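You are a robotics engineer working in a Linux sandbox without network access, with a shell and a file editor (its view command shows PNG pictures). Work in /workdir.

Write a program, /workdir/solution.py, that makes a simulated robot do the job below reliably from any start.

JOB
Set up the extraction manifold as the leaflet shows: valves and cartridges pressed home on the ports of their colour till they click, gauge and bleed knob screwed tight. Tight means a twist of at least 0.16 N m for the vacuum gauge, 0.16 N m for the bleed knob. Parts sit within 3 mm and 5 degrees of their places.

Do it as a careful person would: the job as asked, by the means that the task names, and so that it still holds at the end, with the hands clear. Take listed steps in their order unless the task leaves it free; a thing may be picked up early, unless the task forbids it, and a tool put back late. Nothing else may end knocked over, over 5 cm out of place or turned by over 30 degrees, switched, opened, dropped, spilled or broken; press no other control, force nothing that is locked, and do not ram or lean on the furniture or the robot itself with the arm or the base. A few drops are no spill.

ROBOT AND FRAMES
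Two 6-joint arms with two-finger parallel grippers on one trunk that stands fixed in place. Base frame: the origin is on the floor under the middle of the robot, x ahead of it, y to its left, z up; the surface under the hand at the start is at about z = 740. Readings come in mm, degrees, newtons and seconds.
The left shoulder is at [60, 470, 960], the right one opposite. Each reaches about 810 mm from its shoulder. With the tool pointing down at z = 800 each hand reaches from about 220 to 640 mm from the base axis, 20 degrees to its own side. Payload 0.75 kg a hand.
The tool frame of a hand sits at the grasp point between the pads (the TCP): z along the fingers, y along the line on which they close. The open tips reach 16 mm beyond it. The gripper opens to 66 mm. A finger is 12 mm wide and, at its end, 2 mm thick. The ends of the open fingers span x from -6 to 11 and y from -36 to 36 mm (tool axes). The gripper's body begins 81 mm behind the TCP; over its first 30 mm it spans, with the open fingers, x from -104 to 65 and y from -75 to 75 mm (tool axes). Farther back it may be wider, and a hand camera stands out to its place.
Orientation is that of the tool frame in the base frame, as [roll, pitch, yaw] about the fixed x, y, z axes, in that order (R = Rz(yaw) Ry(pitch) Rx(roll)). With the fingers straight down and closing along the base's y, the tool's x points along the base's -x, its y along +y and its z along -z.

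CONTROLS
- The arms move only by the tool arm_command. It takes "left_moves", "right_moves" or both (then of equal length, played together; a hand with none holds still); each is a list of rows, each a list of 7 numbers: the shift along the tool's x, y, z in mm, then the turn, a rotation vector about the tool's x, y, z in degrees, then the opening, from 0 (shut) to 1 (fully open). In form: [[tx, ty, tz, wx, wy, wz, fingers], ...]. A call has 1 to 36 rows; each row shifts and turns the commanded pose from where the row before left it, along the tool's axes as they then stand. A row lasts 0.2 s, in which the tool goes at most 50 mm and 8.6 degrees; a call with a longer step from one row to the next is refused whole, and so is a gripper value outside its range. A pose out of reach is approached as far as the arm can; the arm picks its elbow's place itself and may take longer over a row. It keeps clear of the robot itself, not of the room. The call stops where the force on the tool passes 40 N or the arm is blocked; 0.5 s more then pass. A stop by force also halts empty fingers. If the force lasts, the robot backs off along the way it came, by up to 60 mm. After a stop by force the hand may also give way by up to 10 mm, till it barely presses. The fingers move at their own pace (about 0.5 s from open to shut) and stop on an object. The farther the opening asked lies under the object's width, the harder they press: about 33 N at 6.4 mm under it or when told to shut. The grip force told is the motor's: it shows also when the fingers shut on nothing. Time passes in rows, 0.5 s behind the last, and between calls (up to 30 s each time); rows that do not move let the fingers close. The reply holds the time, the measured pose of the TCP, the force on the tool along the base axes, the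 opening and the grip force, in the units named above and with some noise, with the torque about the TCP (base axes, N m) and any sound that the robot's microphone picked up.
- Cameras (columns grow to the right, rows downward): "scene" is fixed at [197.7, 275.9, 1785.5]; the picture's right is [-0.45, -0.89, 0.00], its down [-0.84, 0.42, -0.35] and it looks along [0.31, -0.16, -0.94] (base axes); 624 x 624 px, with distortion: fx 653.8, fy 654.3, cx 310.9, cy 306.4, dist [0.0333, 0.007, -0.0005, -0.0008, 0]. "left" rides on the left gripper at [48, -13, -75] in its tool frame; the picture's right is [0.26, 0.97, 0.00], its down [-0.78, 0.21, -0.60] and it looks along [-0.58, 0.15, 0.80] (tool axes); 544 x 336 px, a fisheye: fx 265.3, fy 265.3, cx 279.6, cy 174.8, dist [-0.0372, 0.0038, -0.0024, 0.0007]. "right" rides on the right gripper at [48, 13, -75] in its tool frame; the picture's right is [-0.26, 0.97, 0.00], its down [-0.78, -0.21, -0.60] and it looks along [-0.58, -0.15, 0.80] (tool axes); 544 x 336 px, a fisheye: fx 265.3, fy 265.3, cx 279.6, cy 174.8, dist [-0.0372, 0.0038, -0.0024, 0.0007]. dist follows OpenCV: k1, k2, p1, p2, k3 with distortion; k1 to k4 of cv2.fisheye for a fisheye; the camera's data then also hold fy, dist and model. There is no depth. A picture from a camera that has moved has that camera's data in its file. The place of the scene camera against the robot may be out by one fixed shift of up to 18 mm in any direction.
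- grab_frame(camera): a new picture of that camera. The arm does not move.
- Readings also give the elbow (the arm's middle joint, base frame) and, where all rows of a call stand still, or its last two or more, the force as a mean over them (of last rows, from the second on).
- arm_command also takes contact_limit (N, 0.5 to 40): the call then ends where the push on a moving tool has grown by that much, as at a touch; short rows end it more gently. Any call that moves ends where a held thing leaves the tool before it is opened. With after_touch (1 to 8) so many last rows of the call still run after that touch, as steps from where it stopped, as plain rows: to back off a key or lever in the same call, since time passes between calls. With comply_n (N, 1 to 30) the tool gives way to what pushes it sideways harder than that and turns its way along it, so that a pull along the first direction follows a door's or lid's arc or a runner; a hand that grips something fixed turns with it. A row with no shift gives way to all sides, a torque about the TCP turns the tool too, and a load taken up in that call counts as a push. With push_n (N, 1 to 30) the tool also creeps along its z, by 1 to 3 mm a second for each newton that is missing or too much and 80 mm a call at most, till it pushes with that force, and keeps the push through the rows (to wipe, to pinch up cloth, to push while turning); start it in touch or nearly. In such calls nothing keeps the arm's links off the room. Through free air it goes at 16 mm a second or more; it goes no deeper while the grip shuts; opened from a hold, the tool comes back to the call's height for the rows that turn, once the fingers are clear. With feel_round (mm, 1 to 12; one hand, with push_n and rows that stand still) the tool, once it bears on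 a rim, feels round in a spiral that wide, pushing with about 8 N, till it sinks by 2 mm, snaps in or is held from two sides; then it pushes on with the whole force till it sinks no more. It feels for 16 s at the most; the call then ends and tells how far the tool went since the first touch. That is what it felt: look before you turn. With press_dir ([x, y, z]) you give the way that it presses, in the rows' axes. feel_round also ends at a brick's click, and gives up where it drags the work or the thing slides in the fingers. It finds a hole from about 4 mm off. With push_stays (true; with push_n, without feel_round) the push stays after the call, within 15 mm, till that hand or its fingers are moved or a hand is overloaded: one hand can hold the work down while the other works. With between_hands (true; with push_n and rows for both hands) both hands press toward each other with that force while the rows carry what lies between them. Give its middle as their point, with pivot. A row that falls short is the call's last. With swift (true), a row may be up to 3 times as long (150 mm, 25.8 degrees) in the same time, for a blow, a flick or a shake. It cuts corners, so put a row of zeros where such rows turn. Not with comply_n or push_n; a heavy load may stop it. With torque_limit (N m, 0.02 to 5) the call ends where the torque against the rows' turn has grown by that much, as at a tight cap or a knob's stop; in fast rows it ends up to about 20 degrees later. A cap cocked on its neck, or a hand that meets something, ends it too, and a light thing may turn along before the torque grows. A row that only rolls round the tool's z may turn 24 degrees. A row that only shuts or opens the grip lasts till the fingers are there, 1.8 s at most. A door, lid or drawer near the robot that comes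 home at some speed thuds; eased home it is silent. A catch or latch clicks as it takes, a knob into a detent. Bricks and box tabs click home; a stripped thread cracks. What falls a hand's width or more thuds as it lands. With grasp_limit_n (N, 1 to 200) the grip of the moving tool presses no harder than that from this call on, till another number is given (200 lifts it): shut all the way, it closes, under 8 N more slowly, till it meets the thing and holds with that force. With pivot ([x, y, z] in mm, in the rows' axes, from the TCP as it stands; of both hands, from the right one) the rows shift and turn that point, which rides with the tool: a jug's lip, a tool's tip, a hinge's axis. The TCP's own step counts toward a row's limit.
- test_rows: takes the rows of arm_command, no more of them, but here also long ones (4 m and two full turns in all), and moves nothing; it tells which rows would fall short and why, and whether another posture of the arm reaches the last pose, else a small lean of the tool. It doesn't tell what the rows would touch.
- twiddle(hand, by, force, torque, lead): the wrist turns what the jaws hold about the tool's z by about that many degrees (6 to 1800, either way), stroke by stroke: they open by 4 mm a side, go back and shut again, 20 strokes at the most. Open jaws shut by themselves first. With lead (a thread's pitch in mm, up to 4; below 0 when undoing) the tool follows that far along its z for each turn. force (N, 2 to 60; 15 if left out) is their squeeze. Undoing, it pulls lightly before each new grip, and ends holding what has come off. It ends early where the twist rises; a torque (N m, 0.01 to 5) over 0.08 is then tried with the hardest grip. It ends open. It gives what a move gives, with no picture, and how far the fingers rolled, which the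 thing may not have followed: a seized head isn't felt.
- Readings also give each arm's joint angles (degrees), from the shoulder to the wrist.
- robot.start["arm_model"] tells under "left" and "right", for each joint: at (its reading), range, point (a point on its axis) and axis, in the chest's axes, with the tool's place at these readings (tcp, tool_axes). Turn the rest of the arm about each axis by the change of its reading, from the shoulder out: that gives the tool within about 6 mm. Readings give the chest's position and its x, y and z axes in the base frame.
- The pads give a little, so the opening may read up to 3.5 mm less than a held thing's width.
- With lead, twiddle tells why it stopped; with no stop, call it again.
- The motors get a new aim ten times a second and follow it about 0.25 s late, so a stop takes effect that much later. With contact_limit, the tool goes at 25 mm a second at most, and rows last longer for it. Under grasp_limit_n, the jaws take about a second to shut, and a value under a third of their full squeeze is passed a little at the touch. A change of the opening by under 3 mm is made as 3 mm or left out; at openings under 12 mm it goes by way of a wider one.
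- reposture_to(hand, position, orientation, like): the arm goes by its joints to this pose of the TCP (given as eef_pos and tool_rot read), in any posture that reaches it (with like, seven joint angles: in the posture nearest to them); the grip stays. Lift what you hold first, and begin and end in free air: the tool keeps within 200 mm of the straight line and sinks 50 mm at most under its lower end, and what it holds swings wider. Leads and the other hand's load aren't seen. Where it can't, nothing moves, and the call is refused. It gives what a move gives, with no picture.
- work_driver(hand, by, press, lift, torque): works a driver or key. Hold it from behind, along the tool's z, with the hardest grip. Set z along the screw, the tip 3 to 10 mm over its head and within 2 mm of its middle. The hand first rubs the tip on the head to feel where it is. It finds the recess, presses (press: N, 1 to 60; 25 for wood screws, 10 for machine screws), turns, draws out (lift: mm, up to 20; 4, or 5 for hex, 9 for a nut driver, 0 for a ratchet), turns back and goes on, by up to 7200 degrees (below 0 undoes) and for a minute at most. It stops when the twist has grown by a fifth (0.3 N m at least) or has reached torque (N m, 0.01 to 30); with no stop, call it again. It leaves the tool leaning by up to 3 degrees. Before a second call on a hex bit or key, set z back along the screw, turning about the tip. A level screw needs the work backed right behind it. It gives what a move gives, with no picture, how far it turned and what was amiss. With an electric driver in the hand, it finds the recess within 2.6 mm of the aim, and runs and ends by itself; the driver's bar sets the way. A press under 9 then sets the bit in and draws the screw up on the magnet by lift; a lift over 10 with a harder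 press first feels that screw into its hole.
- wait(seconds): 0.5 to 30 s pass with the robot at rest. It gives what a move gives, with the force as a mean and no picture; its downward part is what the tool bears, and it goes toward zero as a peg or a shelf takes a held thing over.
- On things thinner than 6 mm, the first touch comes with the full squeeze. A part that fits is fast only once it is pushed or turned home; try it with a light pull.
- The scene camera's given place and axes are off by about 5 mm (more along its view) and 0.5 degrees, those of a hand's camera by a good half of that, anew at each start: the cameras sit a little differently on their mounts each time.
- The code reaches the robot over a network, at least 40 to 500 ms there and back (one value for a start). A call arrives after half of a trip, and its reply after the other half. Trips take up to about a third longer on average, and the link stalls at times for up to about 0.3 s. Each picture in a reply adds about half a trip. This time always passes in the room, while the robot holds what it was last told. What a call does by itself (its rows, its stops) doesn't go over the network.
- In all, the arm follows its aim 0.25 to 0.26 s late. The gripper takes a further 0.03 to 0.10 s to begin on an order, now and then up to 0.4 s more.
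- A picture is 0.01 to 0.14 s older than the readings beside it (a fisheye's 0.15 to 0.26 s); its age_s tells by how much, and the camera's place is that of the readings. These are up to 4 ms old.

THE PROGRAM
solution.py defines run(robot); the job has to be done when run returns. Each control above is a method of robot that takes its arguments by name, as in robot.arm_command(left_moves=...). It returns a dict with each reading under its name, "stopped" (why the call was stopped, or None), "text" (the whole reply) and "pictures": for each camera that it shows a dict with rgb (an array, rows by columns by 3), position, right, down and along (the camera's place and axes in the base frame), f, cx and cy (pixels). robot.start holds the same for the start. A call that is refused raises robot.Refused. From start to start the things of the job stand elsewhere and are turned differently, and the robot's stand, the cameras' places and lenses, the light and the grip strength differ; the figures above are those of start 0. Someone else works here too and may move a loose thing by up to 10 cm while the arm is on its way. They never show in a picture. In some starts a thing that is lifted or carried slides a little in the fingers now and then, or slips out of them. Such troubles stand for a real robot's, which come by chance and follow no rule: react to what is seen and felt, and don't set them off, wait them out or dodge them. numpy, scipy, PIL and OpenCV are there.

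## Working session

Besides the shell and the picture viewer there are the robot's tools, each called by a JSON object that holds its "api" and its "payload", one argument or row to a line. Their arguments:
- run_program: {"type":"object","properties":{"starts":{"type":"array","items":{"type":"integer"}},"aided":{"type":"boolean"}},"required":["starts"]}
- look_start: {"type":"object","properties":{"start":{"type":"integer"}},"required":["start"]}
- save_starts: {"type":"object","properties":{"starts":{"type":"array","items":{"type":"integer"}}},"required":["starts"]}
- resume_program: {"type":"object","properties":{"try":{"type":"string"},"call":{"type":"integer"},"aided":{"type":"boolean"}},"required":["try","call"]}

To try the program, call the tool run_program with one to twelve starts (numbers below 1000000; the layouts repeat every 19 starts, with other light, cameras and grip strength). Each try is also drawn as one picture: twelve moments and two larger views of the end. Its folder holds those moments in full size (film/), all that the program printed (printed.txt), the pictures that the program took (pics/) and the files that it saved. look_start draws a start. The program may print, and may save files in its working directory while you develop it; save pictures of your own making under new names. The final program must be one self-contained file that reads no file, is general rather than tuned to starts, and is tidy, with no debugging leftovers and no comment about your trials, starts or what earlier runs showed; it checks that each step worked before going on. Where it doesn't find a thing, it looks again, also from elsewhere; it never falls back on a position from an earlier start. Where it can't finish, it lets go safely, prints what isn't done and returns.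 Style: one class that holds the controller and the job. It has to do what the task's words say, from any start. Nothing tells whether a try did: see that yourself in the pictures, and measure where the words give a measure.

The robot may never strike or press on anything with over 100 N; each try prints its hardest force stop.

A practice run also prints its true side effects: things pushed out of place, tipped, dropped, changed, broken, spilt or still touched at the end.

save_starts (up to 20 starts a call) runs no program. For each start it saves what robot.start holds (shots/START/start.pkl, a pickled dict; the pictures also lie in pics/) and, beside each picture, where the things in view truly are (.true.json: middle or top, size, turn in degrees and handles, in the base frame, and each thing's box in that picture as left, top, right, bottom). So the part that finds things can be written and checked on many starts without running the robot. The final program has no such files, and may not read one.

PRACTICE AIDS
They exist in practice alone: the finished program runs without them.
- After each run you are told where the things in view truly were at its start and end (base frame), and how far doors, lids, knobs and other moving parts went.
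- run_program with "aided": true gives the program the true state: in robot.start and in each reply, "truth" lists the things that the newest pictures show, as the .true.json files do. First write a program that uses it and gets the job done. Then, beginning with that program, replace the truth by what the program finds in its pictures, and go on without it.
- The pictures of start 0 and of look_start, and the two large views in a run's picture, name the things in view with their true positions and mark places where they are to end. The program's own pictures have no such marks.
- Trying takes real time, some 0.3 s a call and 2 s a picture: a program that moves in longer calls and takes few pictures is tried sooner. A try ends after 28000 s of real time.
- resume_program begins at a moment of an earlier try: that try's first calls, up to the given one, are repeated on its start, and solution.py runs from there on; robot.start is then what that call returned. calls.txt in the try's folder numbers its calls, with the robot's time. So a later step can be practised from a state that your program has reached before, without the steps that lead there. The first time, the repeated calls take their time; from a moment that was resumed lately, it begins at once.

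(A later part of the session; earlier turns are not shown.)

```bash
cd /workdir && cat p_fit.py p_hand.py
```

```text
# ---------------------------------------------------------------- outlines and their fit to a picture
# An outline is a table of edge points. Columns: place, tangent, outward direction, the normals of two
# faces that must both look at the camera, and the colour step from outside to inside ("tone").

WIDEST = 110  # the farthest that an outline is slid, in pixels
SWELL = 0.35  # by how many pixels blur may make a thing look larger or smaller


def edge_table(place, tangent, outward, first, second, tone):
    return np.hstack(np.broadcast_arrays(place, unit(tangent), unit(outward), first, second, unit(tone)))


def stroke(a, b, outward, first, second, tone, step=5.0):
    a, b = np.array(a, float), np.array(b, float)
    count = max(2, int(np.linalg.norm(b - a) / step + 0.37))
    return edge_table(a + np.outer((np.arange(count) + 0.5) / count, b - a), b - a, outward, first, second, tone)


def level_edge(out, side):
    """Outward direction and facing normals of a level edge: any (0), near the camera (1) or far from it (-1)."""
    return (out - 3 * UP, out, out) if side > 0 else (out - side * UP, UP, -out if side else UP)


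def circle(x, y, z, radius, tone, side=0, count=24):
    a = (np.arange(count) + 0.5) * 2 * np.pi / count
    out = np.stack([np.cos(a), np.sin(a), 0 * a], 1)
    return edge_table(out * radius + [x, y, z], np.cross(UP, out), *level_edge(out, side), tone)


def oblong(x0, x1, y0, y1, z, tone, side=0, step=5.0):
    corners = np.array([[x0, y0, z], [x1, y0, z], [x1, y1, z], [x0, y1, z]], float)
    return np.vstack([stroke(a, b, *level_edge(unit(np.cross(b - a, UP)), side), tone, step)
                      for a, b in zip(corners, np.roll(corners, -1, 0))])


def posts(x0, x1, y0, y1, z0, z1, tone, step=5.0):
    """The upright edges of a box, where they are part of its silhouette."""
    parts = []
    for x, nx in ((x0, np.array([-1.0, 0, 0])), (x1, np.array([1.0, 0, 0]))):
        for y, ny in ((y0, np.array([0, -1.0, 0])), (y1, np.array([0, 1.0, 0]))):
            parts += [stroke([x, y, z0], [x, y, z1], nx + ny, s * nx, -s * ny, tone, step) for s in (1, -1)]
    return np.vstack(parts)


def shape(edges, walls=(), boxes=(), drums=(), glass=()):
    """Fixed edges, round walls (x, y, radius, z0, z1, tone) and solids; all but glass ones hide edges."""
    return {"edges": np.vstack(edges), "walls": list(walls), "boxes": list(boxes), "drums": list(drums),
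            "glass": list(glass)}


def joined(model, parts):
    """A model with upright parts (model, place) standing in it."""
    whole = {key: list(value) for key, value in model.items()}
    whole["edges"] = np.vstack([model["edges"]] + [part["edges"] + np.r_[at, np.zeros(15)] for part, at in parts])
    for part, (x, y, z) in parts:
        for key in ("walls", "drums"):
            whole[key] += [(a + x, b + y, r, z0 + z, z1 + z, *rest) for a, b, r, z0, z1, *rest in part[key]]
        whole["boxes"] += [tuple(np.array(box) + np.repeat([x, y, z], 2)) for box in part["boxes"]]
    return whole


def hidden(model, eye, points):
    """Which points lie behind one of the model's solids."""
    way = points - eye
    way = np.where(np.abs(way) < 1e-6, 1e-6, way)
    end = 1 - 1.0 / np.linalg.norm(way, axis=1)
    behind = np.zeros(len(points), bool)
    for box in model["boxes"]:
        low, high = (np.array(box[0::2]) + 0.2 - eye) / way, (np.array(box[1::2]) - 0.2 - eye) / way
        behind |= np.minimum(low, high).max(1).clip(0) < np.minimum(np.maximum(low, high).min(1), end)
    for x, y, radius, z0, z1 in model["drums"]:
        off = eye[:2] - [x, y]
        a, b = (way[:, :2] ** 2).sum(1), way[:, :2] @ off
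        root = np.sqrt(np.maximum(b * b - a * (off @ off - (radius - 0.3) ** 2), 0))
        low, high = (z0 + 0.2 - eye[2]) / way[:, 2], (z1 - 0.2 - eye[2]) / way[:, 2]
        enter = np.maximum((-b - root) / a, np.minimum(low, high)).clip(0)
        behind |= enter < np.minimum(np.minimum((-b + root) / a, np.maximum(low, high)), end)
    return behind


def visible_edges(model, eye):
    parts = [model["edges"]]
    for x, y, radius, z0, z1, tone in model["walls"]:
        off = eye[:2] - [x, y]
        distance = np.linalg.norm(off)
        if distance > 1.3 * radius:
            for sign in (1, -1):
                a = np.arctan2(off[1], off[0]) + sign * np.arccos(radius / distance)
                out = np.array([np.cos(a), np.sin(a), 0])
                foot, face = out * radius + [x, y, 0], np.append(unit(off), 0)
                parts.append(stroke(foot + UP * z0, foot + UP * z1, out, face, face, tone, 2.0))
    table = np.vstack(parts)
    to_eye = unit(eye - table[:, :3])
    table = table[((to_eye * table[:, 9:12]).sum(1) > 0.02) & ((to_eye * table[:, 12:15]).sum(1) > 0.02)]
    return table[~hidden(model, eye, table[:, :3])]


def draw_outline(view, model, pose):
    """The edges that the view should show: their table, pixels and outward directions in the picture."""
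    to_camera = inverse(view["pose"]) @ pose
    table = visible_edges(model, inverse(to_camera)[:3, 3])
    pixels, along, out = (project(view, carry(to_camera, table[:, :3] + 0.2 * way))
                          for way in (0, table[:, 3:6], table[:, 6:9]))
    normal = unit((along - pixels)[:, ::-1] * [1, -1])
    normal *= np.sign((normal * (out - pixels)).sum(1))[:, None]
    keep = is_free(view, pixels)
    return table[keep], pixels[keep], normal[keep]


def find_edges(view, pixels, normal, tone, window):
    """How far along each normal the nearest strong step of the wanted tone lies, and if there is one."""
    steps = np.arange(-window - 1.5, window + 1.6, 0.5)
    line = pixels[:, None] + steps[:, None] * normal[:, None]
    across = normal[:, None, ::-1] * [1, -1]
    level = np.einsum("nkc,nc->nk", sum(sample(view["image"], line + s * across) for s in (-1, 0, 1)) / 3, tone)
    drop = level[:, :-4] - level[:, 4:]
    mid, at = drop[:, 1:-1], steps[3:-3]
    peak = (mid >= drop[:, :-2]) & (mid >= drop[:, 2:]) & (mid > 0.035) & is_free(view, line[:, 3:-3])
    merit = np.where(peak, np.sqrt(np.abs(mid)) * np.exp(-(at / (window + 0.5)) ** 2), 0)
    best, rows = merit.argmax(1), np.arange(len(pixels))
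    before, top, after = drop[rows, best], drop[rows, best + 1], drop[rows, best + 2]
    return at[best] + 0.25 * (after - before) / np.maximum(2 * top - before - after, 1e-6), merit.max(1) > 0


def pixel_rates(view, pose, points):
    """Change of each point's pixel for a twist of the pose round its origin (n x 2 x 6)."""
    to_camera, world = inverse(view["pose"]), carry(pose, points)
    pixels = project(view, carry(to_camera, world))
    slide = np.stack([project(view, carry(to_camera, world + 0.05 * way)) - pixels for way in np.eye(3)], 2) / 0.05
    return np.concatenate([slide, np.cross((world - pose[:3, 3])[:, None], slide)], 2)


def agreement(view, tone, way):
    """A padded map of how well each pixel's surroundings show a step of this tone in one of 16 directions."""
    maps = view.setdefault("maps", {})
    if tone not in maps:
        dy, dx = np.gradient(cv2.GaussianBlur(view["image"] @ np.float32(tone), (0, 0), 1.0))
        weight = view["free"] / (np.hypot(dx, dy) + 0.012)
        maps[tone] = dx * weight, dy * weight
    if (tone, way) not in maps:
        angle = way * np.pi / 8
        agree = np.maximum(-maps[tone][0] * np.cos(angle) - maps[tone][1] * np.sin(angle), 0)
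        maps[tone, way] = np.pad((255 * agree ** 4).astype(np.uint16), WIDEST)
    return maps[tone, way]


def search(view, model, guesses, radius):
    """Slides each guess's outline over the picture; gives (score, guess, pixel shift), best first."""
    results, radius = [], int(min(radius, WIDEST))
    for guess in guesses:
        table, pixels, normal = draw_outline(view, model, guess)
        if len(table) < 8:
            continue
        total = np.zeros((2 * radius + 1, 2 * radius + 1), np.uint16)
        chosen = np.unique(np.linspace(0, len(table) - 1, 150).astype(int))
        ways = np.rint(np.arctan2(normal[chosen, 1], normal[chosen, 0]) * 8 / np.pi).astype(int) % 16
        corners = np.rint(pixels[chosen]).astype(int) + WIDEST - radius
        for tone, way, (u, v) in zip(table[chosen, 15:].tolist(), ways.tolist(), corners.tolist()):
            total += agreement(view, tuple(tone), way)[v:v + 2 * radius + 1, u:u + 2 * radius + 1]
        v, u = np.unravel_index(total.argmax(), total.shape)
        results.append((total[v, u] / 255 / (len(chosen) + 12), guess, np.array([u, v], float) - radius))
    return sorted(results, key=lambda result: -result[0])


def fit(view, model, centre, prior, guess, shift):
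    """Fits a pose to the picture's edges, from a shifted guess. Gives it with its covariance and its support."""
    pose, hold = guess, np.linalg.inv(prior)
    table, pixels, _ = draw_outline(view, model, guess)
    for _ in range(3):
        rates = pixel_rates(view, pose, table[:, :3]).reshape(-1, 6)
        miss = (pixels + shift - project(view, carry(inverse(view["pose"]) @ pose, table[:, :3]))).ravel()
        trust = 3.0 / (len(table) + 1)
        step = np.linalg.solve(trust * rates.T @ rates + hold, trust * rates.T @ miss + hold @ gap_between(pose, centre))
        pose = twisted(pose, step, pose[:3, 3])
    firm = np.pad(hold, (0, 1))
    firm[6, 6] = SWELL ** -2
    for window in (6, 5, 4, 3, 2, 1.5, 1.5):
        table, pixels, normal = draw_outline(view, model, pose)
        if len(table) < 8:
            return None
        miss, found = find_edges(view, pixels, normal, table[:, 15:], window)
        rates = np.c_[np.einsum("nk,nkj->nj", normal, pixel_rates(view, pose, table[:, :3])), np.ones(len(table))]
        back, step = np.append(gap_between(pose, centre), 0), np.zeros(7)
        for scale in (window / 2, window / 3, window / 4):
            weight = found / (1 + ((miss - rates @ step) / max(scale, 0.6)) ** 2) ** 2 / max(scale, 1.2) ** 2
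            evidence = rates.T @ (rates * weight[:, None])
            step = np.linalg.solve(evidence + firm, rates.T @ (weight * miss) + firm @ back)
        pose = twisted(pose, step[:6], pose[:3, 3])
    good, away = found & (np.abs(miss - rates @ step) < 1.0), gap_between(pose, centre)
    return {"pose": pose, "doubt": np.linalg.inv(evidence + firm)[:6, :6], "share": good.mean(), "count": int(good.sum()),
            "surprise": away @ hold @ away}


def best_fit(fits):
    return max(filter(None, fits), key=lambda one: one["count"] * one["share"] - 0.5 * one["surprise"], default=None)


def locate(view, model, centre, prior):
    """Tries the shapes that the outline may have under the prior, and fits the most promising ones."""
    points = draw_outline(view, model, centre)[0][:, :3]
    if len(points) < 8:
        return None
    root = np.linalg.cholesky(prior)
    moves = pixel_rates(view, centre, points) @ root
    _, sizes, ways = np.linalg.svd((moves - moves.mean(0)).reshape(-1, 6) / np.sqrt(len(points)), full_matrices=False)
    pitch = 2.5
    while np.prod(2 * np.rint(2.5 * sizes / pitch) + 1) > 300:
        pitch *= 1.15
    grids = [np.arange(-n, n + 1) * pitch / max(size, 1e-6) for size, n in zip(sizes, np.rint(2.5 * sizes / pitch))]
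    guesses = [twisted(centre, root @ ways.T @ sigmas, centre[:3, 3])
               for sigmas in itertools.product(*grids) if np.linalg.norm(sigmas) < 3.6]
    ranked = search(view, model, guesses, 3.2 * np.linalg.norm(moves.mean(0), 2) + 2)
    return best_fit(fit(view, model, centre, prior, guess, shift)
                    for _, guess, shift in ranked[:4] + [(0, centre, np.zeros(2))])


# ---------------------------------------------------------------- the gripper (tool frame; y counts outward from a pad)

FULL_GAP = 66.0
PINCH = np.array([3.5, 0.0, 11.0])
FINGER = [[(0.5, 0, 17), (8.7, 0, 17), (0.5, 2.7, 17), (8.2, 2.7, 17), (-20.2, 5.1, -36), (20, 4.5, -30),
           (15, 16, -15), (-14, 19, -25), (18, 20, -30)],
          [(-20.2, 5.1, -36), (20, 4.5, -30), (18, 20, -30), (-14, 19, -25), (-33, 8, -56), (30, 6, -46),
           (30, 24, -47), (-33, 26, -56), (32, 7, -55), (32, 25, -56), (26, 5, -39), (26, 22, -41)],
          [(x, y, z) for x in (-21, 21) for y in (6, 32) for z in (-56, -81)]]
BODY = [(-30, 30, -75, 75, -125, -81), (-104, -30, -26, 26, -135, -81), (35, 68, -30, 30, -100, -66),
        (-38, 38, -38, 38, -215, -125)]


def finger_points(points, side, gap):
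    return (np.array(points, float) + [0, gap / 2, 0]) * [1, side, 1]


def finger_outline(gap):
    edges = []
    for side in (1, -1):
        a, b, c, d, e, f = finger_points([(8.69, 0.1, 17), (0.49, 0.1, 17), (-2.53, 0.33, 14), (-20.16, 5.1, -36),
                                          (8.64, 2.64, 15), (14.49, 15.13, -14)], side, gap)
        inner, front = np.array([0, -side, 0.1]), np.array([1, 0, -1.0])
        edges += [stroke(a, b, [0, -side, 1], inner, inner, DARK, 1.5),
                  stroke(c, d, [-1, -side, 0], inner, inner, DARK, 2.5),
                  stroke(e, f, [1, side, 1], front, front, DARK, 2.0)]
    return shape(edges)


def blank_out(view, points, margin=2):
    """Takes the convex hull of points (camera frame) out of the view's usable area."""
    mask = np.zeros(view["free"].shape, np.uint8)
    hull = cv2.convexHull(np.rint(project(view, points).clip(-2000, 2000)).astype(np.int32))
    cv2.fillConvexPoly(mask, hull, 1)
    cv2.polylines(mask, [hull], True, 1, 2 * margin + 1)
    view["free"] = view["free"] & (mask == 0)
    view.pop("maps", None)


def hull_points(corners, pitch):
    """Points along all lines between the corners."""
    corners = np.array(corners, float)
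    lines = [np.linspace(a, b, 2 + int(np.linalg.norm(b - a) / pitch)) for a, b in itertools.combinations(corners, 2)]
    points = np.vstack(lines)
    return points[np.unique(np.rint(points / pitch), axis=0, return_index=True)[1]]


def box_corners(box):
    return list(itertools.product(box[0:2], box[2:4], box[4:6]))


FINGER_CLOUD = np.vstack([np.vstack([piece, hull_points(piece, pitch)]) for piece, pitch in zip(FINGER, (5, 10, 14))])
BODY_CLOUD = np.vstack([np.vstack([box_corners(box), hull_points(box_corners(box), 22)]) for box in BODY])


def hand_points(gap):
    return np.vstack([finger_points(FINGER_CLOUD, 1, gap), finger_points(FINGER_CLOUD, -1, gap), BODY_CLOUD])


def distance_to(model, points):
    """The least distance from points (in the model's frame) to its solids; below zero inside."""
    beyond = [np.abs(points - np.reshape(box, (3, 2)).mean(1)) - np.diff(np.reshape(box, (3, 2)))[:, 0] / 2
              for box in model["boxes"] + model["glass"]]
    beyond += [np.stack([np.hypot(points[:, 0] - x, points[:, 1] - y) - radius,
                         np.abs(points[:, 2] - (z0 + z1) / 2) - (z1 - z0) / 2], 1) for x, y, radius, z0, z1 in model["drums"]]
    return min((np.linalg.norm(out.clip(0), axis=1) + np.minimum(out.max(1), 0)).min() for out in beyond)


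def height_of(model):
    return max(solid[-1] for solid in model["boxes"] + model["drums"] + model["glass"])


def pinch_pose(point, heading, lean):
    return tool_pose(point, heading, lean) @ frame(-PINCH)


def backed_off(goal, height):
    """A pose that much higher, from which the hand's camera sees what the goal pinches."""
    return shifted(goal, UP * height - np.append(goal[:2, 2], 0) / -goal[2, 2] * max(height - 35, 0))
```

```bash
cd /workdir && cat p_things.py
```

```text
# ---------------------------------------------------------------- the kit (origin in the middle of each foot, z up)

LIGHT, DARK = (1, 1, 1), (-1, -1, -1)
HUES = {"red": (1, -0.55, -0.45), "yellow": (0.55, 0.35, -0.9), "green": (-0.9, 0.85, 0.05), "blue": (-0.7, -0.25, 0.95)}
ON_WHITE = {"red": (-0.3, -1, -1), "yellow": (-0.1, -0.35, -1), "green": (-1, -0.5, -0.85), "blue": (-1, -0.7, -0.15)}
BRASS = HUES["yellow"]
PORTS = {"red": -75.0, "yellow": -35.0, "green": 35.0, "blue": 75.0}
ROW = (-69.0, -23.0, 23.0, 69.0)
FLOOR, RIM, BLOCK_TOP, THREAD_FOOT, STUD_TOP, THREAD_TOP = 11.0, 104.0, 47.3, 49.5, 58.0, 60.0
LID_TOP, LID_LIP, RACK_TOP, HOLE_FLOOR, VALVE_TOP, TIP = 19.0, 6.0, 30.0, 5.0, 31.0, 10.0
STUDS = {"knob": (143.5, -33.3, 3.55), "gauge": (143.5, 33.0, 4.4)}


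def opposite(tone):
    return tuple(-value for value in tone)


def dark_slab(x0, x1, y0, y1, top):
    sides = (x0, x1, y0, y1)
    return shape([oblong(*sides, top, DARK, -1), oblong(*sides, 0, DARK, 1), oblong(*sides, top, LIGHT, 1),
                  posts(*sides, 0, top, DARK)], boxes=[(*sides, 0, top)])


def tank_shape():
    outer, inner, block = (-108, 108, -48.2, 48.2), (-100, 100, -40.2, 40.2), (108, 166.8, -49.6, 49.6)
    edges = [oblong(*outer, RIM, DARK, -1), oblong(*outer, RIM - 1.9, DARK, 1), oblong(*inner, RIM, LIGHT, 1),
             oblong(*inner, RIM - 1.9, LIGHT, -1), oblong(*block, BLOCK_TOP, DARK, -1), oblong(*block, 0, DARK, 1),
             posts(*block, 0, BLOCK_TOP, DARK)]
    for x, y, radius in STUDS.values():
        edges += [circle(x, y, STUD_TOP, radius, BRASS, -1, 14), circle(x, y, BLOCK_TOP, radius, BRASS, 1, 14)]
    studs = [(*stud, BLOCK_TOP, STUD_TOP) for stud in STUDS.values()]
    glass = [(-108, -100, -48, 48, 0, RIM), (100, 108, -48, 48, 0, RIM), (-108, 108, -48, -40, 0, RIM),
             (-108, 108, 40, 48, 0, RIM)]
    seal = [(*wall[:4], RIM - 1.9, RIM) for wall in glass]
    return shape(edges, [(*stud, BRASS) for stud in studs], [(*block, 0, BLOCK_TOP)] + seal, studs, glass)


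def rack_shape():
    edges = [oblong(-98, 98, -38, 38, RACK_TOP, LIGHT)] + [circle(x, 0, RACK_TOP - 1.5, 11.6, DARK) for x in PORTS.values()]
    return shape(edges, (), [(-98, 98, -38, 38, 0, RACK_TOP - 1.5)], [(0, 0, 5.5, RACK_TOP, 82), (0, 0, 8.5, 64, 82)])


def lid_shape():
    handle = (-6.8, 6.8, -24.5, 24.5)
    edges = [oblong(-111, 111, -51, 51, LID_TOP, LIGHT), oblong(*handle, 40.3, DARK, -1),
             oblong(*handle, LID_TOP, DARK, 1), posts(*handle, LID_TOP, 40.3, DARK)]
    for colour, x in PORTS.items():
        edges += [circle(x, 0, LID_TOP, 13.25, ON_WHITE[colour]), circle(x, 0, LID_TOP, 4.1, opposite(ON_WHITE[colour]), 0, 10)]
    return shape(edges, boxes=[(*handle, LID_TOP, 40), (-111, 111, -51, 51, 8, LID_TOP)])


def vial_shape():
    edges = [circle(0, 0, 72, 10.8, DARK, -1), circle(0, 0, 45.8, 10.9, LIGHT, 1), circle(0, 0, 58.3, 10.9, DARK, 1),
             circle(0, 0, 0, 10.8, DARK, 1)]
    return shape(edges, [(0, 0, 10.85, 58.3, 72, DARK), (0, 0, 10.85, 1, 45.8, DARK)], drums=[(0, 0, 11, 0, 72)])


def valve_shape(colour):
    hue = HUES[colour]
    edges = [circle(0, 0, 31, 8.3, hue, -1, 32), circle(0, 0, 31, 8.3, LIGHT, 1, 32), circle(0, 0, 30.3, 2.5, DARK, 0, 8),
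             circle(0, 0, 10.1, 8.38, hue, 1, 32)]
    return shape(edges, [(0, 0, 8.38, 10.1, 31, hue)], drums=[(0, 0, 8.4, 10, 31)])


def cartridge_shape(colour):
    hue = HUES[colour]
    edges = [circle(0, 0, 75, 10.55, LIGHT), circle(0, 0, 75, 5.9, DARK, 0, 16), circle(0, 0, 33.2, 8.03, hue, 1, 32),
             circle(0, 0, 63.9, 8.03, opposite(hue), 1, 32)]
    return shape(edges, [(0, 0, 8.03, 33.2, 63.9, hue)], drums=[(0, 0, 8.0, 10, 75), (0, 0, 10.5, 73, 75)])


def gauge_shape():
    return shape([circle(0, 0, 33, 19.3, LIGHT, 0, 40), circle(0, 0, 33, 2.0, DARK, 0, 10)], drums=[(0, 0, 22, 10, 33)])


def knob_shape():
    return shape([circle(0, 0, 19, 12.6, BRASS, -1, 32), circle(0, 0, 0, 12.6, BRASS, 1, 32)],
                 [(0, 0, 12.8, 0, 19, BRASS)], drums=[(0, 0, 13, 0, 19)])


def kit():
    """Every thing's shape, and for those packed in a holder, the holder and the place in it."""
    things = {"tank": tank_shape(), "rack": rack_shape(), "lid": lid_shape(), "gauge": gauge_shape(), "knob": knob_shape(),
              "stand": dark_slab(-95.3, 95.3, -20.8, 20.8, 17.7), "tray": dark_slab(-90, 90, -47.2, 47.2, 17.6)}
    packed = {}
    for number, (x, valve, cartridge) in enumerate(zip(ROW, ("yellow", "blue", "red", "green"), ("green", "red", "blue", "yellow"))):
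        for name, model, holder, at in ((f"vial {number + 1}", vial_shape(), "stand", (x, 0, 6)),
                                        (f"{valve} valve", valve_shape(valve), "tray", (x, -25, 9)),
                                        (f"{cartridge} cartridge", cartridge_shape(cartridge), "tray", (x, 25, 9))):
            things[name], packed[name] = model, (holder, at)
    return things, packed


OWNERS = {"tank": "left", "rack": "left", "stand": "left", "lid": "left", "tray": "right", "gauge": "right", "knob": "right"}
# How each kind of thing is handled. at, width: where it is pinched. lean: the hand's least. spare: extra opening on
# the way in and out. hover: where it waits over its socket's mouth. entry: how deep it goes to stand, under that push.
FIELDS = ("at", "width", "weight", "lean", "spare", "hover", "entry", "push")
KINDS = {kind: dict(zip(FIELDS, values)) for kind, values in {
    "rack": (73, 16.0, 2.5, 16, 12, 13, 5.0, 0),
    "vial": (64, 22.0, 0.2, 16, 10, 14, 4.0, 3),
    "knob": (12, 26.0, 0.1, 16, 10, 14, 1.4, 5),
    "gauge": (23, 44.0, 0.6, 16, 9, 14, 4.5, 5),
    "lid": (31, 13.5, 4.3, 16, 12, 14, 4.5, 0),
    "valve": (24, 16.8, 0.0, 20, 16, 12, 2.8, 9),
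    "cartridge": (30, 16.0, 0.1, 20, 16, 12, 2.3, 9)}.items()}


def kind_of(name):
    return next(KINDS[word] for word in name.split() if word in KINDS)
```

```bash
cd /workdir && cat p_core.py
```

```text
# ---------------------------------------------------------------- the controller and the job

HANDS = ("left", "right")
SIDE = {"left": 1, "right": -1}
OTHER = {"left": "right", "right": "left"}
REACH, EASY_REACH = 586.0, 552.0  # from shoulder to wrist
GIVE = np.array([0, 0.23, 0.15, 0.4, 0.4, 0])  # degrees that a joint yields to 1 N m
TIGHT, SLIP_TWIST, PAD_FRICTION = 0.16, 0.31, 0.5  # N m asked for, and N m at which the pads are to slip
WRING = 25  # degrees to each side by which a part is turned out of a port
LID_PLAY = doubt([1.0, 1.0, 0.1], [0.05, 0.05, 0.4])


class Trouble(Exception):
    """A step did not go as planned."""


class ManifoldJob:
    """Keeps one estimate of arms, cameras and things, moves the arms by it and does the leaflet's steps."""

    def __init__(self, robot):
        self.robot, self.now = robot, robot.start
        self.shapes, self.packed = kit()
        self.nodes, self.spread, self.arms = {}, np.zeros((0, 0)), {}
        self.holds, self.lost, self.wrong = {}, set(), []
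        chest = frame(self.now["chest position"], square_up(np.transpose(self.now["chest axes"])))
        for hand in HANDS:
            chain = make_chain(self.now["arm_model"][hand], chest)
            read = self.read_pose(hand)
            given = inverse(read) @ make_view(self.now["pictures"][hand])["pose"]
            self.arms[hand] = {"chain": chain, "joints": chain["at"], "seen at": chain["at"], "given": given,
                               "command": shifted(read, 5 * UP), "bias": np.zeros(6), "opening": 1.0, "offsets": np.zeros(6),
                               "slot": self.new_slot(np.diag(np.radians([0.9, 0.7, 0.9, 2.3, 2, 2.3]) ** 2))}
            about = lever(frame(chain["shoulder"]), np.eye(4))
            self.add(hand + " base", None, np.eye(4), about @ doubt(2.5, 0.3) @ about.T)
            self.add(hand, hand + " base", np.eye(4), doubt(0.8, 0.25))
            self.add(hand + " camera", hand, given, doubt(3.2, 0.3))
        self.add("scene camera", None, make_view(self.now["pictures"]["scene"])["pose"], doubt(10, 0.5))
        self.take_in(self.now)

    # ------------------------------------------------------------ the estimate: a tree of poses with one covariance

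    def new_slot(self, spread):
        size = len(self.spread)
        self.spread = np.pad(self.spread, (0, 6))
        self.spread[size:, size:] = spread
        return slice(size, size + 6)

    def add(self, name, parent, local, spread):
        """Puts a thing at a pose on its parent, forgetting what was known about it."""
        slot = self.nodes[name]["slot"] if name in self.nodes else self.new_slot(spread)
        self.spread[slot], self.spread[:, slot] = 0, 0
        self.spread[slot, slot] = spread
        self.nodes[name] = {"parent": parent, "local": local, "slot": slot}

    def loosen(self, name, spread):
        slot = self.nodes[name]["slot"]
        self.spread[slot, slot] += spread

    def trace(self, name):
        """A node's pose, and its twist for each error in the estimate."""
        if name is None:
            return np.eye(4), np.zeros((6, len(self.spread)))
        node = self.nodes[name]
        pose, rates = self.trace(node["parent"])
        if name in self.arms:
            arm = self.arms[name]
            link, joint_rates = forward(arm["chain"], arm["joints"] + arm["offsets"])
            rates = lever(pose, pose @ link) @ rates
            rates[:, arm["slot"]] += spin(pose) @ joint_rates
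            pose = pose @ link
        rates = lever(pose, pose @ node["local"]) @ rates
        pose = pose @ node["local"]
        rates[:, node["slot"]] += spin(pose)
        return pose, rates

    def pose(self, name):
        return self.trace(name)[0]

    def relation(self, name, other):
        """Both poses, and the twist of the first against the other for each error in the estimate."""
        (pose, rates), (base, base_rates) = self.trace(name), self.trace(other)
        return pose, base, rates - lever(base, pose) @ base_rates

    def hand_to(self, name, parent, spread):
        """From now on the thing rides with another parent."""
        pose, base, link = self.relation(name, parent)
        node, change = self.nodes[name], np.eye(len(self.spread))
        change[node["slot"]] = spin(pose).T @ link
        self.spread = change @ self.spread @ change.T
        node["parent"], node["local"] = parent, inverse(base) @ pose
        self.loosen(name, spread)

    def correct(self, change):
        for node in self.nodes.values():
            node["local"] = nudged(node["local"], change[node["slot"]])
        for arm in self.arms.values():
            arm["offsets"] = arm["offsets"] + change[arm["slot"]]

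    def children(self, parent):
        return [name for name, node in self.nodes.items() if node["parent"] == parent and name in self.shapes]

    def things(self):
        return [name for name in self.nodes if name in self.shapes]

    def held(self, hand):
        return next(iter(self.children(hand)), None)

    # ------------------------------------------------------------ looking

    def snap(self, camera):
        """A new picture, with the fingers masked and the arm's joints brought up to its moment."""
        view = make_view(self.robot.grab_frame(camera=camera)["pictures"][camera])
        view["camera"] = camera + " camera"
        if camera in self.arms:
            arm, slot = self.arms[camera], self.nodes[camera]["slot"]
            arm["joints"] = backward(arm["chain"], view["pose"] @ inverse(arm["given"]), arm["joints"])
            keep = 0.97 * np.exp(-np.linalg.norm(arm["joints"] - arm["seen at"]) / np.radians(60))
            arm["seen at"] = arm["joints"]
            self.nodes[camera]["local"] = blend(np.eye(4), self.nodes[camera]["local"], keep)
            self.spread[slot] *= keep
            self.spread[:, slot] *= keep
            self.loosen(camera, (1 - keep ** 2) * doubt(0.8, 0.25))
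            view["free"] = cv2.erode(cv2.blur(view["rgb"].max(2), (3, 3)), np.ones((7, 7), np.uint8)) > 3
            view["lens"] = view["free"]
            to_camera = inverse(self.nodes[view["camera"]]["local"])
            for side, piece in itertools.product((1, -1), FINGER):
                blank_out(view, carry(to_camera, finger_points(hull_points(piece, 20), side, self.gap(camera))))
                blank_out(view, carry(to_camera, finger_points(piece, side, self.gap(camera))))
        return view

    def outline(self, view, name):
        """The edges of a thing, and of what is packed in it, that nothing hides from the view's camera."""
        inside = [child for child in self.children(name) if name in ("stand", "tray")]
        model = joined(self.shapes[name], [(self.shapes[child], self.nodes[child]["local"][:3, 3]) for child in inside])
        pose, eye = self.pose(name), self.pose(view["camera"])[:3, 3]
        table = visible_edges(model, carry(inverse(pose), eye))
        for other in self.things():
            if other != name and other not in inside:
                back = inverse(self.pose(other))
                table = table[~hidden(self.shapes[other], carry(back, eye), carry(back @ pose, table[:, :3]))]
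        return shape([table])

    def measure(self, view, name, least=0.6, model=None, leeway=None):
        """Fits a thing's outline in a view and, if enough of it is found, corrects the estimate.

        The leeway is how far it may have moved unnoticed; it is granted if that fits clearly better."""
        model = model or self.outline(view, name)
        pose, view["pose"], link = self.relation(name, view["camera"])
        prior = link @ self.spread @ link.T + (doubt(0.08, 0.04) if view["fisheye"] else doubt(1.0, 0.2))
        found = locate(view, model, pose, prior)
        if leeway is not None and (found is None or found["share"] < 0.9):
            wide = prior + spin(pose) @ leeway @ spin(pose).T
            moved = locate(view, model, pose, wide)
            if moved and moved["share"] >= least and (found is None or moved["count"] > 1.12 * found["count"] + 2):
                self.loosen(name, leeway)
                found, prior = moved, wide
        if found is None or found["share"] < least or found["count"] < 14 or found["surprise"] > 45:
            return False
        gain = self.spread @ link.T @ np.linalg.inv(prior)
        seen = inverse(view["pose"]) @ found["pose"]
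        for _ in range(3 if view["fisheye"] else 1):
            self.correct(gain @ gap_between(self.pose(name), self.pose(view["camera"]) @ seen))
        self.spread -= gain @ (prior - found["doubt"]) @ gain.T
        self.spread = (self.spread + self.spread.T) / 2
        return True

    def slip(self, name, shift, turn_degrees):
        """The doubt of a held thing that may have slid and pivoted between the pads."""
        local = self.nodes[name]["local"]
        closing = np.array([0.0, 1.0, 0.0])
        pads = frame(PINCH, square_up(np.stack([np.cross(closing, local[:3, 2]), closing, local[:3, 2]], 1)))
        rates = spin(local).T @ lever(pads, local) @ spin(pads)
        return rates @ doubt(shift * np.array([0.4, 0.1, 1]), turn_degrees * np.array([0.5, 1, 0.5])) @ rates.T

    def sight_fingers(self, hand):
        """Finds where the hand's camera truly sits, from the fingers in its picture."""
        view = self.snap(hand)
        view["free"] = view["lens"]
        return self.measure(view, hand, 0.8, finger_outline(self.gap(hand)))

    def find(self, view, name, hand):
        """Searches the scene picture for a thing, all over the table within a hand's reach."""
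        view["pose"] = self.pose(view["camera"])
        model = joined(self.shapes[name], [(self.shapes[part], at) for part, (holder, at) in self.packed.items()
                                           if holder == name and self.nodes.get(part, {"parent": name})["parent"] == name])
        shoulder = self.arms[hand]["chain"]["shoulder"]
        places = [(x, y, TABLE) for x in np.arange(260, 900, 110) for y in np.arange(-715, 720, 110)
                  if np.hypot(x - shoulder[0], y - shoulder[1]) < 820 and SIDE[hand] * y < 640]
        yaws = {"knob": [0], "gauge": [0], "rack": range(-180, 0, 5), "stand": range(-180, 0, 5)}.get(name, range(-180, 180, 5))
        reach = 85 * view["f"][0] / np.linalg.norm(view["pose"][:3, 3] - [500, 0, TABLE])
        ranked = search(view, model, [upright(place, yaw) for place in places for yaw in yaws], reach)
        prior, fits = doubt([60, 60, 8], [0.5, 0.5, 6]), []
        for _, guess, shift in ranked[:12]:
            fits.append(fit(view, model, guess, prior, guess, shift))
        found = best_fit(fits)
        if found is None or found["share"] < 0.55:
            return False
        eye, at = view["pose"][:3, 3], found["pose"][:3, 3]
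        at = eye + (at - eye) * (TABLE - eye[2]) / (at[2] - eye[2])
        self.add(name, None, upright(at, yaw_of(found["pose"])), doubt([20, 20, 0.3], [0.1, 0.1, 4]))
        for part, (holder, at) in self.packed.items():
            if holder == name and part not in self.nodes:
                self.add(part, name, frame(at), doubt([0.3, 0.3, 0.1], 0.4))
        return self.measure(view, name, 0.5)

    # ------------------------------------------------------------ readings

    def read_pose(self, hand):
        return frame(self.now[hand + "_eef_pos"], Rotation.from_euler("xyz", self.now[hand + "_tool_rot"], degrees=True).as_matrix())

    def gap(self, hand):
        return self.now[hand + "_finger_gap"]

    def take_in(self, reply):
        self.now = reply
        for hand, arm in self.arms.items():
            arm["joints"] = backward(arm["chain"], self.read_pose(hand), np.radians(reply[hand + "_joint angles"])[arm["chain"]["real"]])
```

```bash
cd /workdir && cat p_move.py d_dev.py xall.py
```

```text
    # ------------------------------------------------------------ moving (poses are true ones, as far as they are known)

    def joints_for(self, hand, goal, near=None):
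        """The joint readings at which the tool is at the goal."""
        arm = self.arms[hand]
        local = inverse(self.pose(hand + " base")) @ goal @ inverse(self.nodes[hand]["local"])
        return backward(arm["chain"], local, (arm["joints"] if near is None else near) + arm["offsets"]) - arm["offsets"]

    def outreach(self, hand, goal):
        """The way from the shoulder to where the wrist would be."""
        chain = self.arms[hand]["chain"]
        return carry(goal, chain["wrist"]) - carry(self.nodes[hand + " base"]["local"], chain["shoulder"])

    def stretch(self, hand, goal):
        return np.linalg.norm(self.outreach(hand, goal))

    def bend(self, hand, goal):
        """How many degrees the tool would be off the forearm's line, or off the side where the wrist flips."""
        out, (upper, fore) = self.outreach(hand, goal), self.arms[hand]["chain"]["links"]
        far, ahead = np.linalg.norm(out), unit(out * [1, 1, 0])
        slope = np.arcsin(out[2] / far) - np.arccos(min((far ** 2 + fore ** 2 - upper ** 2) / (2 * far * fore), 1))
        under = goal[:3, 2] @ (np.sin(slope) * ahead - np.cos(slope) * UP)
        aside = abs(goal[:3, 2] @ np.cross(UP, ahead))
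        return np.degrees(np.arcsin(min(np.hypot(under, aside) if under > 0 else max(aside + 0.3 * under, 0), 1)))

    def drawn_in(self, hand, goal, reach=REACH):
        """The goal, moved level toward the shoulder as far as needed to reach it."""
        out = self.outreach(hand, goal)
        spare = np.sqrt(max(reach ** 2 - out[2] ** 2, 0)) - np.linalg.norm(out[:2])
        return shifted(goal, min(spare, 0) * np.append(unit(out[:2]), 0))

    def slack(self, hand, joints, push=0.0):
        """How far each joint sags from its aim while the tool pushes down so hard, and how far friction makes it trail."""
        chain = self.arms[hand]["chain"]
        pose, rates = forward(chain, joints)
        wrist, body, tip = (-(lever(pose, pose @ frame(point)) @ rates)[2] for point in (chain["wrist"], (0, 0, -100), PINCH))
        load = 0.00981 * (0.7 * wrist + 0.9 * body)
        load[1] += 0.00981 * (wrist[1] - wrist[2])
        weight = kind_of(self.held(hand))["weight"] if self.held(hand) else 0.0
        return (np.radians(load * [0, 0.12, 0.05, 0, 0, 0] + 0.001 * GIVE * (weight - push) * tip),
                np.radians([0.17, 0.57 + 0.05 * abs(load[1]), 0.9 - 0.11 * abs(load[2]), 0.1, 0.2, 0.2]))

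    def aim(self, hand):
        """Where the motors are told to be; a stop leaves them an offset that bears the arm's weight."""
        arm = self.arms[hand]
        return backward(arm["chain"], arm["command"], arm["joints"]) + arm["bias"]

    def send(self, hand, steps, **options):
        """Plays a row for each step: an aim for the joints, a new opening in mm, or None to hold still."""
        arm, rows = self.arms[hand], []
        for step in steps:
            if np.isscalar(step):
                arm["opening"] = float(np.clip(step / FULL_GAP, 0, 1))
            start = arm["command"]
            goal = forward(arm["chain"], step - arm["bias"])[0] if np.ndim(step) else start
            twist = gap_between(start, goal)
            count = int(max(np.linalg.norm(twist[:3]) / 48, np.linalg.norm(twist[3:]) / np.radians(8.5))) + 1
            for share in np.arange(1, count + 1) / count:
                part = inverse(arm["command"]) @ blend(start, goal, share)
                row = np.round(np.r_[part[:3, 3], np.degrees(turn_of(part))], 4)
                rows.append([*row.tolist(), arm["opening"]])
                arm["command"] = nudged(arm["command"], np.r_[row[:3], np.radians(row[3:])])
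        for first in range(0, len(rows), 36):
            self.take_in(self.robot.arm_command(**{hand + "_moves": rows[first:first + 36]}, **options))
            stopped = self.now["stopped"] or ("out of reach" if "out of reach" in self.now["text"] else None)
            if stopped:
                arm["command"], arm["bias"] = self.read_pose(hand), -self.slack(hand, arm["joints"])[0]
            name = self.held(hand)
            if name and self.gap(hand) < kind_of(name)["width"] - 7:
                self.hand_to(name, None, doubt(30, 10))
                self.lost.add(name)
                raise Trouble(f"the {name} slipped out of the fingers")
            if stopped:
                return stopped
        return None

    def follow(self, hand, steps, relax=True, **options):
        """Like send, but through poses, with sag and friction made up for. Learns from what the end misses by."""
        arm = self.arms[hand]
        joints, aims, resting = arm["joints"], [], True
        for step in steps:
            if not np.ndim(step):
                aims.append(step)
                resting = True
                continue
            before, joints = joints, self.joints_for(hand, step, joints)
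            sag, drag = self.slack(hand, joints)
            push = drag * np.clip((joints - before) / np.radians(0.04), -1, 1)
            if resting and len(steps) > 1:
                aims.append(before - sag + push)
            aims.append(joints - sag + push)
            resting = False
        stopped = self.send(hand, aims + [None, None, joints - sag][:3 if relax else 1], **options)
        if not stopped:
            believed = backward(arm["chain"], arm["command"], arm["joints"])
            arm["command"] = forward(arm["chain"], believed + 0.4 * np.clip(arm["joints"] - joints, -0.02, 0.02))[0]
        return stopped

    def glide(self, hand, *goals, pace=30.0, opening=None, **options):
        """Takes the wrist along straight lines to the goals, easing in and out."""
        wrist, poses = frame(self.arms[hand]["chain"]["wrist"]), []
        for start, goal in zip([self.pose(hand), *goals], goals):
            twist = gap_between(start, goal)
            count = int(1.4 * max(np.linalg.norm(twist[:3]), 280 * np.linalg.norm(twist[3:])) / pace) + 1
            shares = (1 - np.cos(np.pi * np.arange(1, count + 1) / count)) / 2
            shares = 0.75 * shares + 0.25 * np.arange(1, count + 1) / count
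            poses += [blend(start @ wrist, goal @ wrist, share) @ inverse(wrist) for share in shares]
        return self.follow(hand, poses if opening is None else [opening, *poses], **options)

    def settle(self, hand, goal, point=PINCH, within=0.5, tries=6):
        """Corrects the tool until a point on it is where the goal has it. Gives what it still misses by."""
        for attempt in range(tries + 1):
            miss = carry(goal, point) - carry(self.pose(hand), point)
            if attempt == tries or np.linalg.norm(miss * [1, 1, 0.4]) < within or self.glide(hand, goal, pace=8):
                break
        return miss

    def creep(self, hand, point, by):
        """Moves a point on the tool a few mm by shoulder and wrist alone; the elbow's friction would spoil it."""
        arm = self.arms[hand]
        chain, joints = arm["chain"], arm["joints"]
        aim = self.aim(hand)
        if by[2]:
            pose, rates = forward(chain, joints)
            way = (lever(pose, pose @ frame(point)) @ rates)[:3, 1]
            sag, drag = self.slack(hand, joints)
            aim[1] = joints[1] + by[2] / way[2] - sag[1] + drag[1] * np.sign(by[2] / way[2])
            by = by - way * by[2] / way[2]
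        pose = forward(chain, aim)[0]
        wrist = carry(pose, chain["wrist"])
        out = carry(pose, point) - wrist
        swing = np.cross(out, by - UP * (by @ out) / out[2]) / (out @ out)
        aim = backward(chain, twisted(pose, np.r_[0, 0, 0, swing], wrist), aim)
        roll = np.radians([0, 0, 0, 0, 0, 2])  # small steps are only followed while some joint is on the move
        return self.send(hand, [aim + roll, aim - roll, aim])

    def trim(self, hand, goal, point=PINCH, within=0.5, tries=6):
        """Nudges the tool sideways until a point on it is over where the goal has it."""
        for attempt in range(tries + 1):
            miss = (carry(goal, point) - carry(self.pose(hand), point)) * [1, 1, 0]
            if attempt == tries or np.linalg.norm(miss) < within:
                return np.linalg.norm(miss)
            self.creep(hand, point, 0.8 * miss)

    def press(self, hand, goal, push):
        """Leans down on what keeps the tool from the goal, with all joints loaded so that the push is straight."""
        joints = self.joints_for(hand, goal)
        sag, drag = self.slack(hand, joints, push)
        aim = joints - sag + drag * np.clip((self.slack(hand, joints)[0] - sag) / np.radians(0.1), -1, 1)
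        return self.send(hand, list(np.linspace(self.aim(hand), aim, 5)[1:]) + [None])

    def rise(self, hand, height):
        """Lifts the tool. A stretched arm moves its shoulder and then its elbow: together, their friction reads as a blow."""
        start, arm = self.pose(hand), self.arms[hand]
        if self.stretch(hand, start) < EASY_REACH + 12:
            return self.glide(hand, shifted(start, UP * height), pace=8)
        joints, aims = arm["joints"], []
        for shoulder, elbow in ((-6.0 - height / 11, -0.2), (0.2, 11.0)):
            change = np.radians([0, shoulder, elbow, 0, -shoulder - elbow, 0])
            for share in np.linspace(0, 1, 10):
                sag, drag = self.slack(hand, joints + share * change)
                aims.append(joints + share * change - sag + 0.7 * drag * np.sign(change))
            joints = joints + change
        return self.send(hand, aims + [None, joints - sag])

    def set_fingers(self, hand, opening, **options):
        self.send(hand, [opening], **options)

    def travel(self, hand, goal, **options):
        """Goes over everything on the table to a pose in free air."""
        start, held = self.pose(hand), self.held(hand)
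        top = max([TABLE + RIM] + [self.pose(name)[2, 3] + height_of(self.shapes[name]) for name in self.things() if name != held])
        level = top + 30 + (start[2, 3] - self.pose(held)[2, 3] if held else 20)
        ways = [self.drawn_in(hand, shifted(pose, UP * (level - pose[2, 3]))) for pose in (start, goal) if pose[2, 3] < level - 5]
        if np.linalg.norm((goal - start)[:2, 3]) < 50:
            ways = []
        ends = [shifted(pose, UP * max(level - pose[2, 3], 0)) for pose in (start, goal)]
        if min(self.bend(hand, blend(*ends, share)) for share in np.linspace(0.1, 0.9, 9)) < 10:
            middle = blend(*ends, 0.5)
            ways = [ends[0], tool_pose(middle[:3, 3], heading_of(middle), 0), ends[1]]
        if self.glide(hand, *ways, self.drawn_in(hand, goal), **options):
            raise Trouble(f"the {hand} arm was stopped on its way")

    def park(self, hand):
        shoulder = self.arms[hand]["chain"]["shoulder"]
        heading = SIDE[hand] * 70
        goal = upright(shoulder, heading) @ tool_pose((200, 0, 70), 0, 0)
        if np.linalg.norm((goal - self.pose(hand))[:3, 3]) > 40:
            self.travel(hand, tool_pose(shoulder + [230, 0, 70], 0, 0))
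            self.glide(hand, goal, pace=45)

import pickle, base64, time, zlib
np.set_printoptions(precision=1,suppress=True,linewidth=200)
def overlay(view,items,scale=2):
    im=cv2.resize((255*(view['rgb']/255.)**.8).astype(np.uint8),None,fx=scale,fy=scale,interpolation=cv2.INTER_CUBIC)
    for model,pose in items:
        t,px,n=draw_outline(view,model,pose)
        if not len(t): continue
        miss,found=find_edges(view,px,n,t[:,15:],1.5)
        for p,m,f in zip(px,miss,found):
            cv2.circle(im,tuple(np.rint(((p+.5)*scale-.5)*16).astype(int)),16,(0,255,0) if f and abs(m)<1 else (255,0,255),-1,cv2.LINE_AA,4)
    return im
class Spy:
    def __init__(s,robot): s.r=robot; s.n=0; s.start=robot.start; s.Refused=robot.Refused; s.truth=robot.start.get('truth'); s.calls=[]
    def __getattr__(s,k):
        def f(**kw):
            r=getattr(s.r,k)(**kw); s.n+=1
            if r.get('truth'): s.truth=r['truth']
            s.calls.append((s.n,k,kw,{a:b for a,b in r.items() if a!='pictures'}))
            if k!='grab_frame':
                ex=[l for l in r['text'].split('\n') if l and not l.startswith(('left_','right_','time','chest','left joints','right joints','stops so far','stopped in'))]
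                if ex or r['stopped']: print(f'   [{s.n}] t={r["time"]} stopped={r["stopped"]}',ex)
            return r
        return f
TN={'vial':'amber vial','rack':'vial rack','lid':'manifold lid','valve':'flow valve','cartridge':'extraction cartridge','gauge':'vacuum gauge','knob':'bleed knob','tank':'glass vacuum tank'}
class Dev(ManifoldJob):
    def __init__(s,robot,state=None):
        robot=Spy(robot); s.shots=[]
        if state:
            s.__dict__.update(pickle.loads(zlib.decompress(base64.b64decode(state)))); s.robot=robot; robot.n=s.n0; [s.__dict__.setdefault(k,v) for k,v in dict(holds={},lost=set(),wrong=[]).items()]; s.shapes,s.packed=kit()
            for a in s.arms.values(): a.setdefault('bias',np.zeros(6)); p=a['chain']['points']; a['chain']['links']=(np.linalg.norm(p[2]-p[1]),np.linalg.norm(p[4]-p[2]))
            if 'left_eef_pos' in robot.start: s.take_in(robot.start)
        else: ManifoldJob.__init__(s,robot)
    def state(s):
        d={k:v for k,v in s.__dict__.items() if k not in('robot','shots','shapes','packed','view')}; d['now']={k:v for k,v in s.now.items() if k!='pictures'}; d['n0']=s.robot.n; return d
    def mark(s,tag):
        open(f'state_{s.robot.n}.txt','w').write(base64.b64encode(zlib.compress(pickle.dumps(s.state()))).decode()); print(f'== MARK {tag} call {s.robot.n} t={s.now["time"]}')
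    def snap(s,camera):
        v=ManifoldJob.snap(s,camera); s.shots.append(dict(n=s.robot.n,view={k:x for k,x in v.items() if k!='image'},state=zlib.compress(pickle.dumps(s.state())),truth=s.robot.truth,items=[])); return v
    def true(s,name):
        k=[v for a,v in TN.items() if a in name]; T=[t for t in s.robot.truth or [] if k and t['name']==k[0]]
        if not T: return ''
        c=carry(s.pose(name),UP*height_of(s.shapes[name])/2); t=min(T,key=lambda t:np.linalg.norm(c-t['centre']))
        return f"true {t['centre']} yaw {t['yaw']} tilt {t['tilt']} z {t['foot_top_z']} est-true {c-t['centre']}"
    def measure(s,view,name,least=0.6,model=None,leeway=None):
        global locate
        got=[]; keep=locate
        def spy(*a):
            got.append(keep(*a)); return got[-1]
        model=model or s.outline(view,name); locate=spy; cam=view['camera']; a=inverse(s.pose(cam))@s.pose(name); c0=s.pose(cam)
        ok=ManifoldJob.measure(s,view,name,least,model,leeway); locate=keep; f=got[-1]
        b=inverse(s.pose(cam))@s.pose(name); d=gap_between(c0@a,c0@b)
        print(f"  [{s.robot.n}] {cam[:5]} {name}: {'ok' if ok else 'FAIL'}",*[f and f"{f['share']:.2f}/{f['count']}/s{f['surprise']:.0f}" for f in got],d[:3],np.degrees(d[3:]), s.true(name) if name in s.shapes and (s.nodes[name]['parent'] in HANDS or not ok) else '')
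        s.shots[-1]['items'].append((name,model,b if ok or not f else inverse(c0)@f['pose'],ok,view['free']))
        return ok
    def plan(s,*a):
        h=ManifoldJob.plan(s,*a); print('plan',a[1],{k:round(float(v),1) for k,v in h.items()}); return h
    def tell(s,tag,hand,goal=None):
        p=s.pose(hand); n=s.held(hand)
        print(f"[{s.robot.n}] {tag}: t={s.now['time']} pinch",carry(p,PINCH),'miss',None if goal is None else carry(goal,PINCH)-carry(p,PINCH),'F',s.now.get(hand+'_mean force',s.now[hand+'_contact_force']),'T',s.now[hand+'_wrist_torque'],'gap',s.gap(hand),s.now[hand+'_grasp_force'])
    def done(s):
        for x in s.shots: x['items']=[(a,b,c,d,np.packbits(e)) for a,b,c,d,e in x['items']]
        pickle.dump(dict(shots=s.shots,calls=s.robot.calls),open('log.pkl','wb'))
def guarded(robot,f,state=None):
    j=Dev(robot,state)
    try: f(j)
    except Exception:
        import traceback; print(traceback.format_exc()[-900:])
    j.mark('end'); j.done(); print('\n'*3000)
def job(j):
    if not STATE: j.survey(); j.k=0; j.mark('surveyed')
    for text,*action in j.steps()[j.k:]:
        j.attempt(*action); j.k+=1; j.mark(text)
    for h in HANDS: j.park(h)
    j.snap('scene')
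def run(robot): guarded(robot,job,STATE)
```

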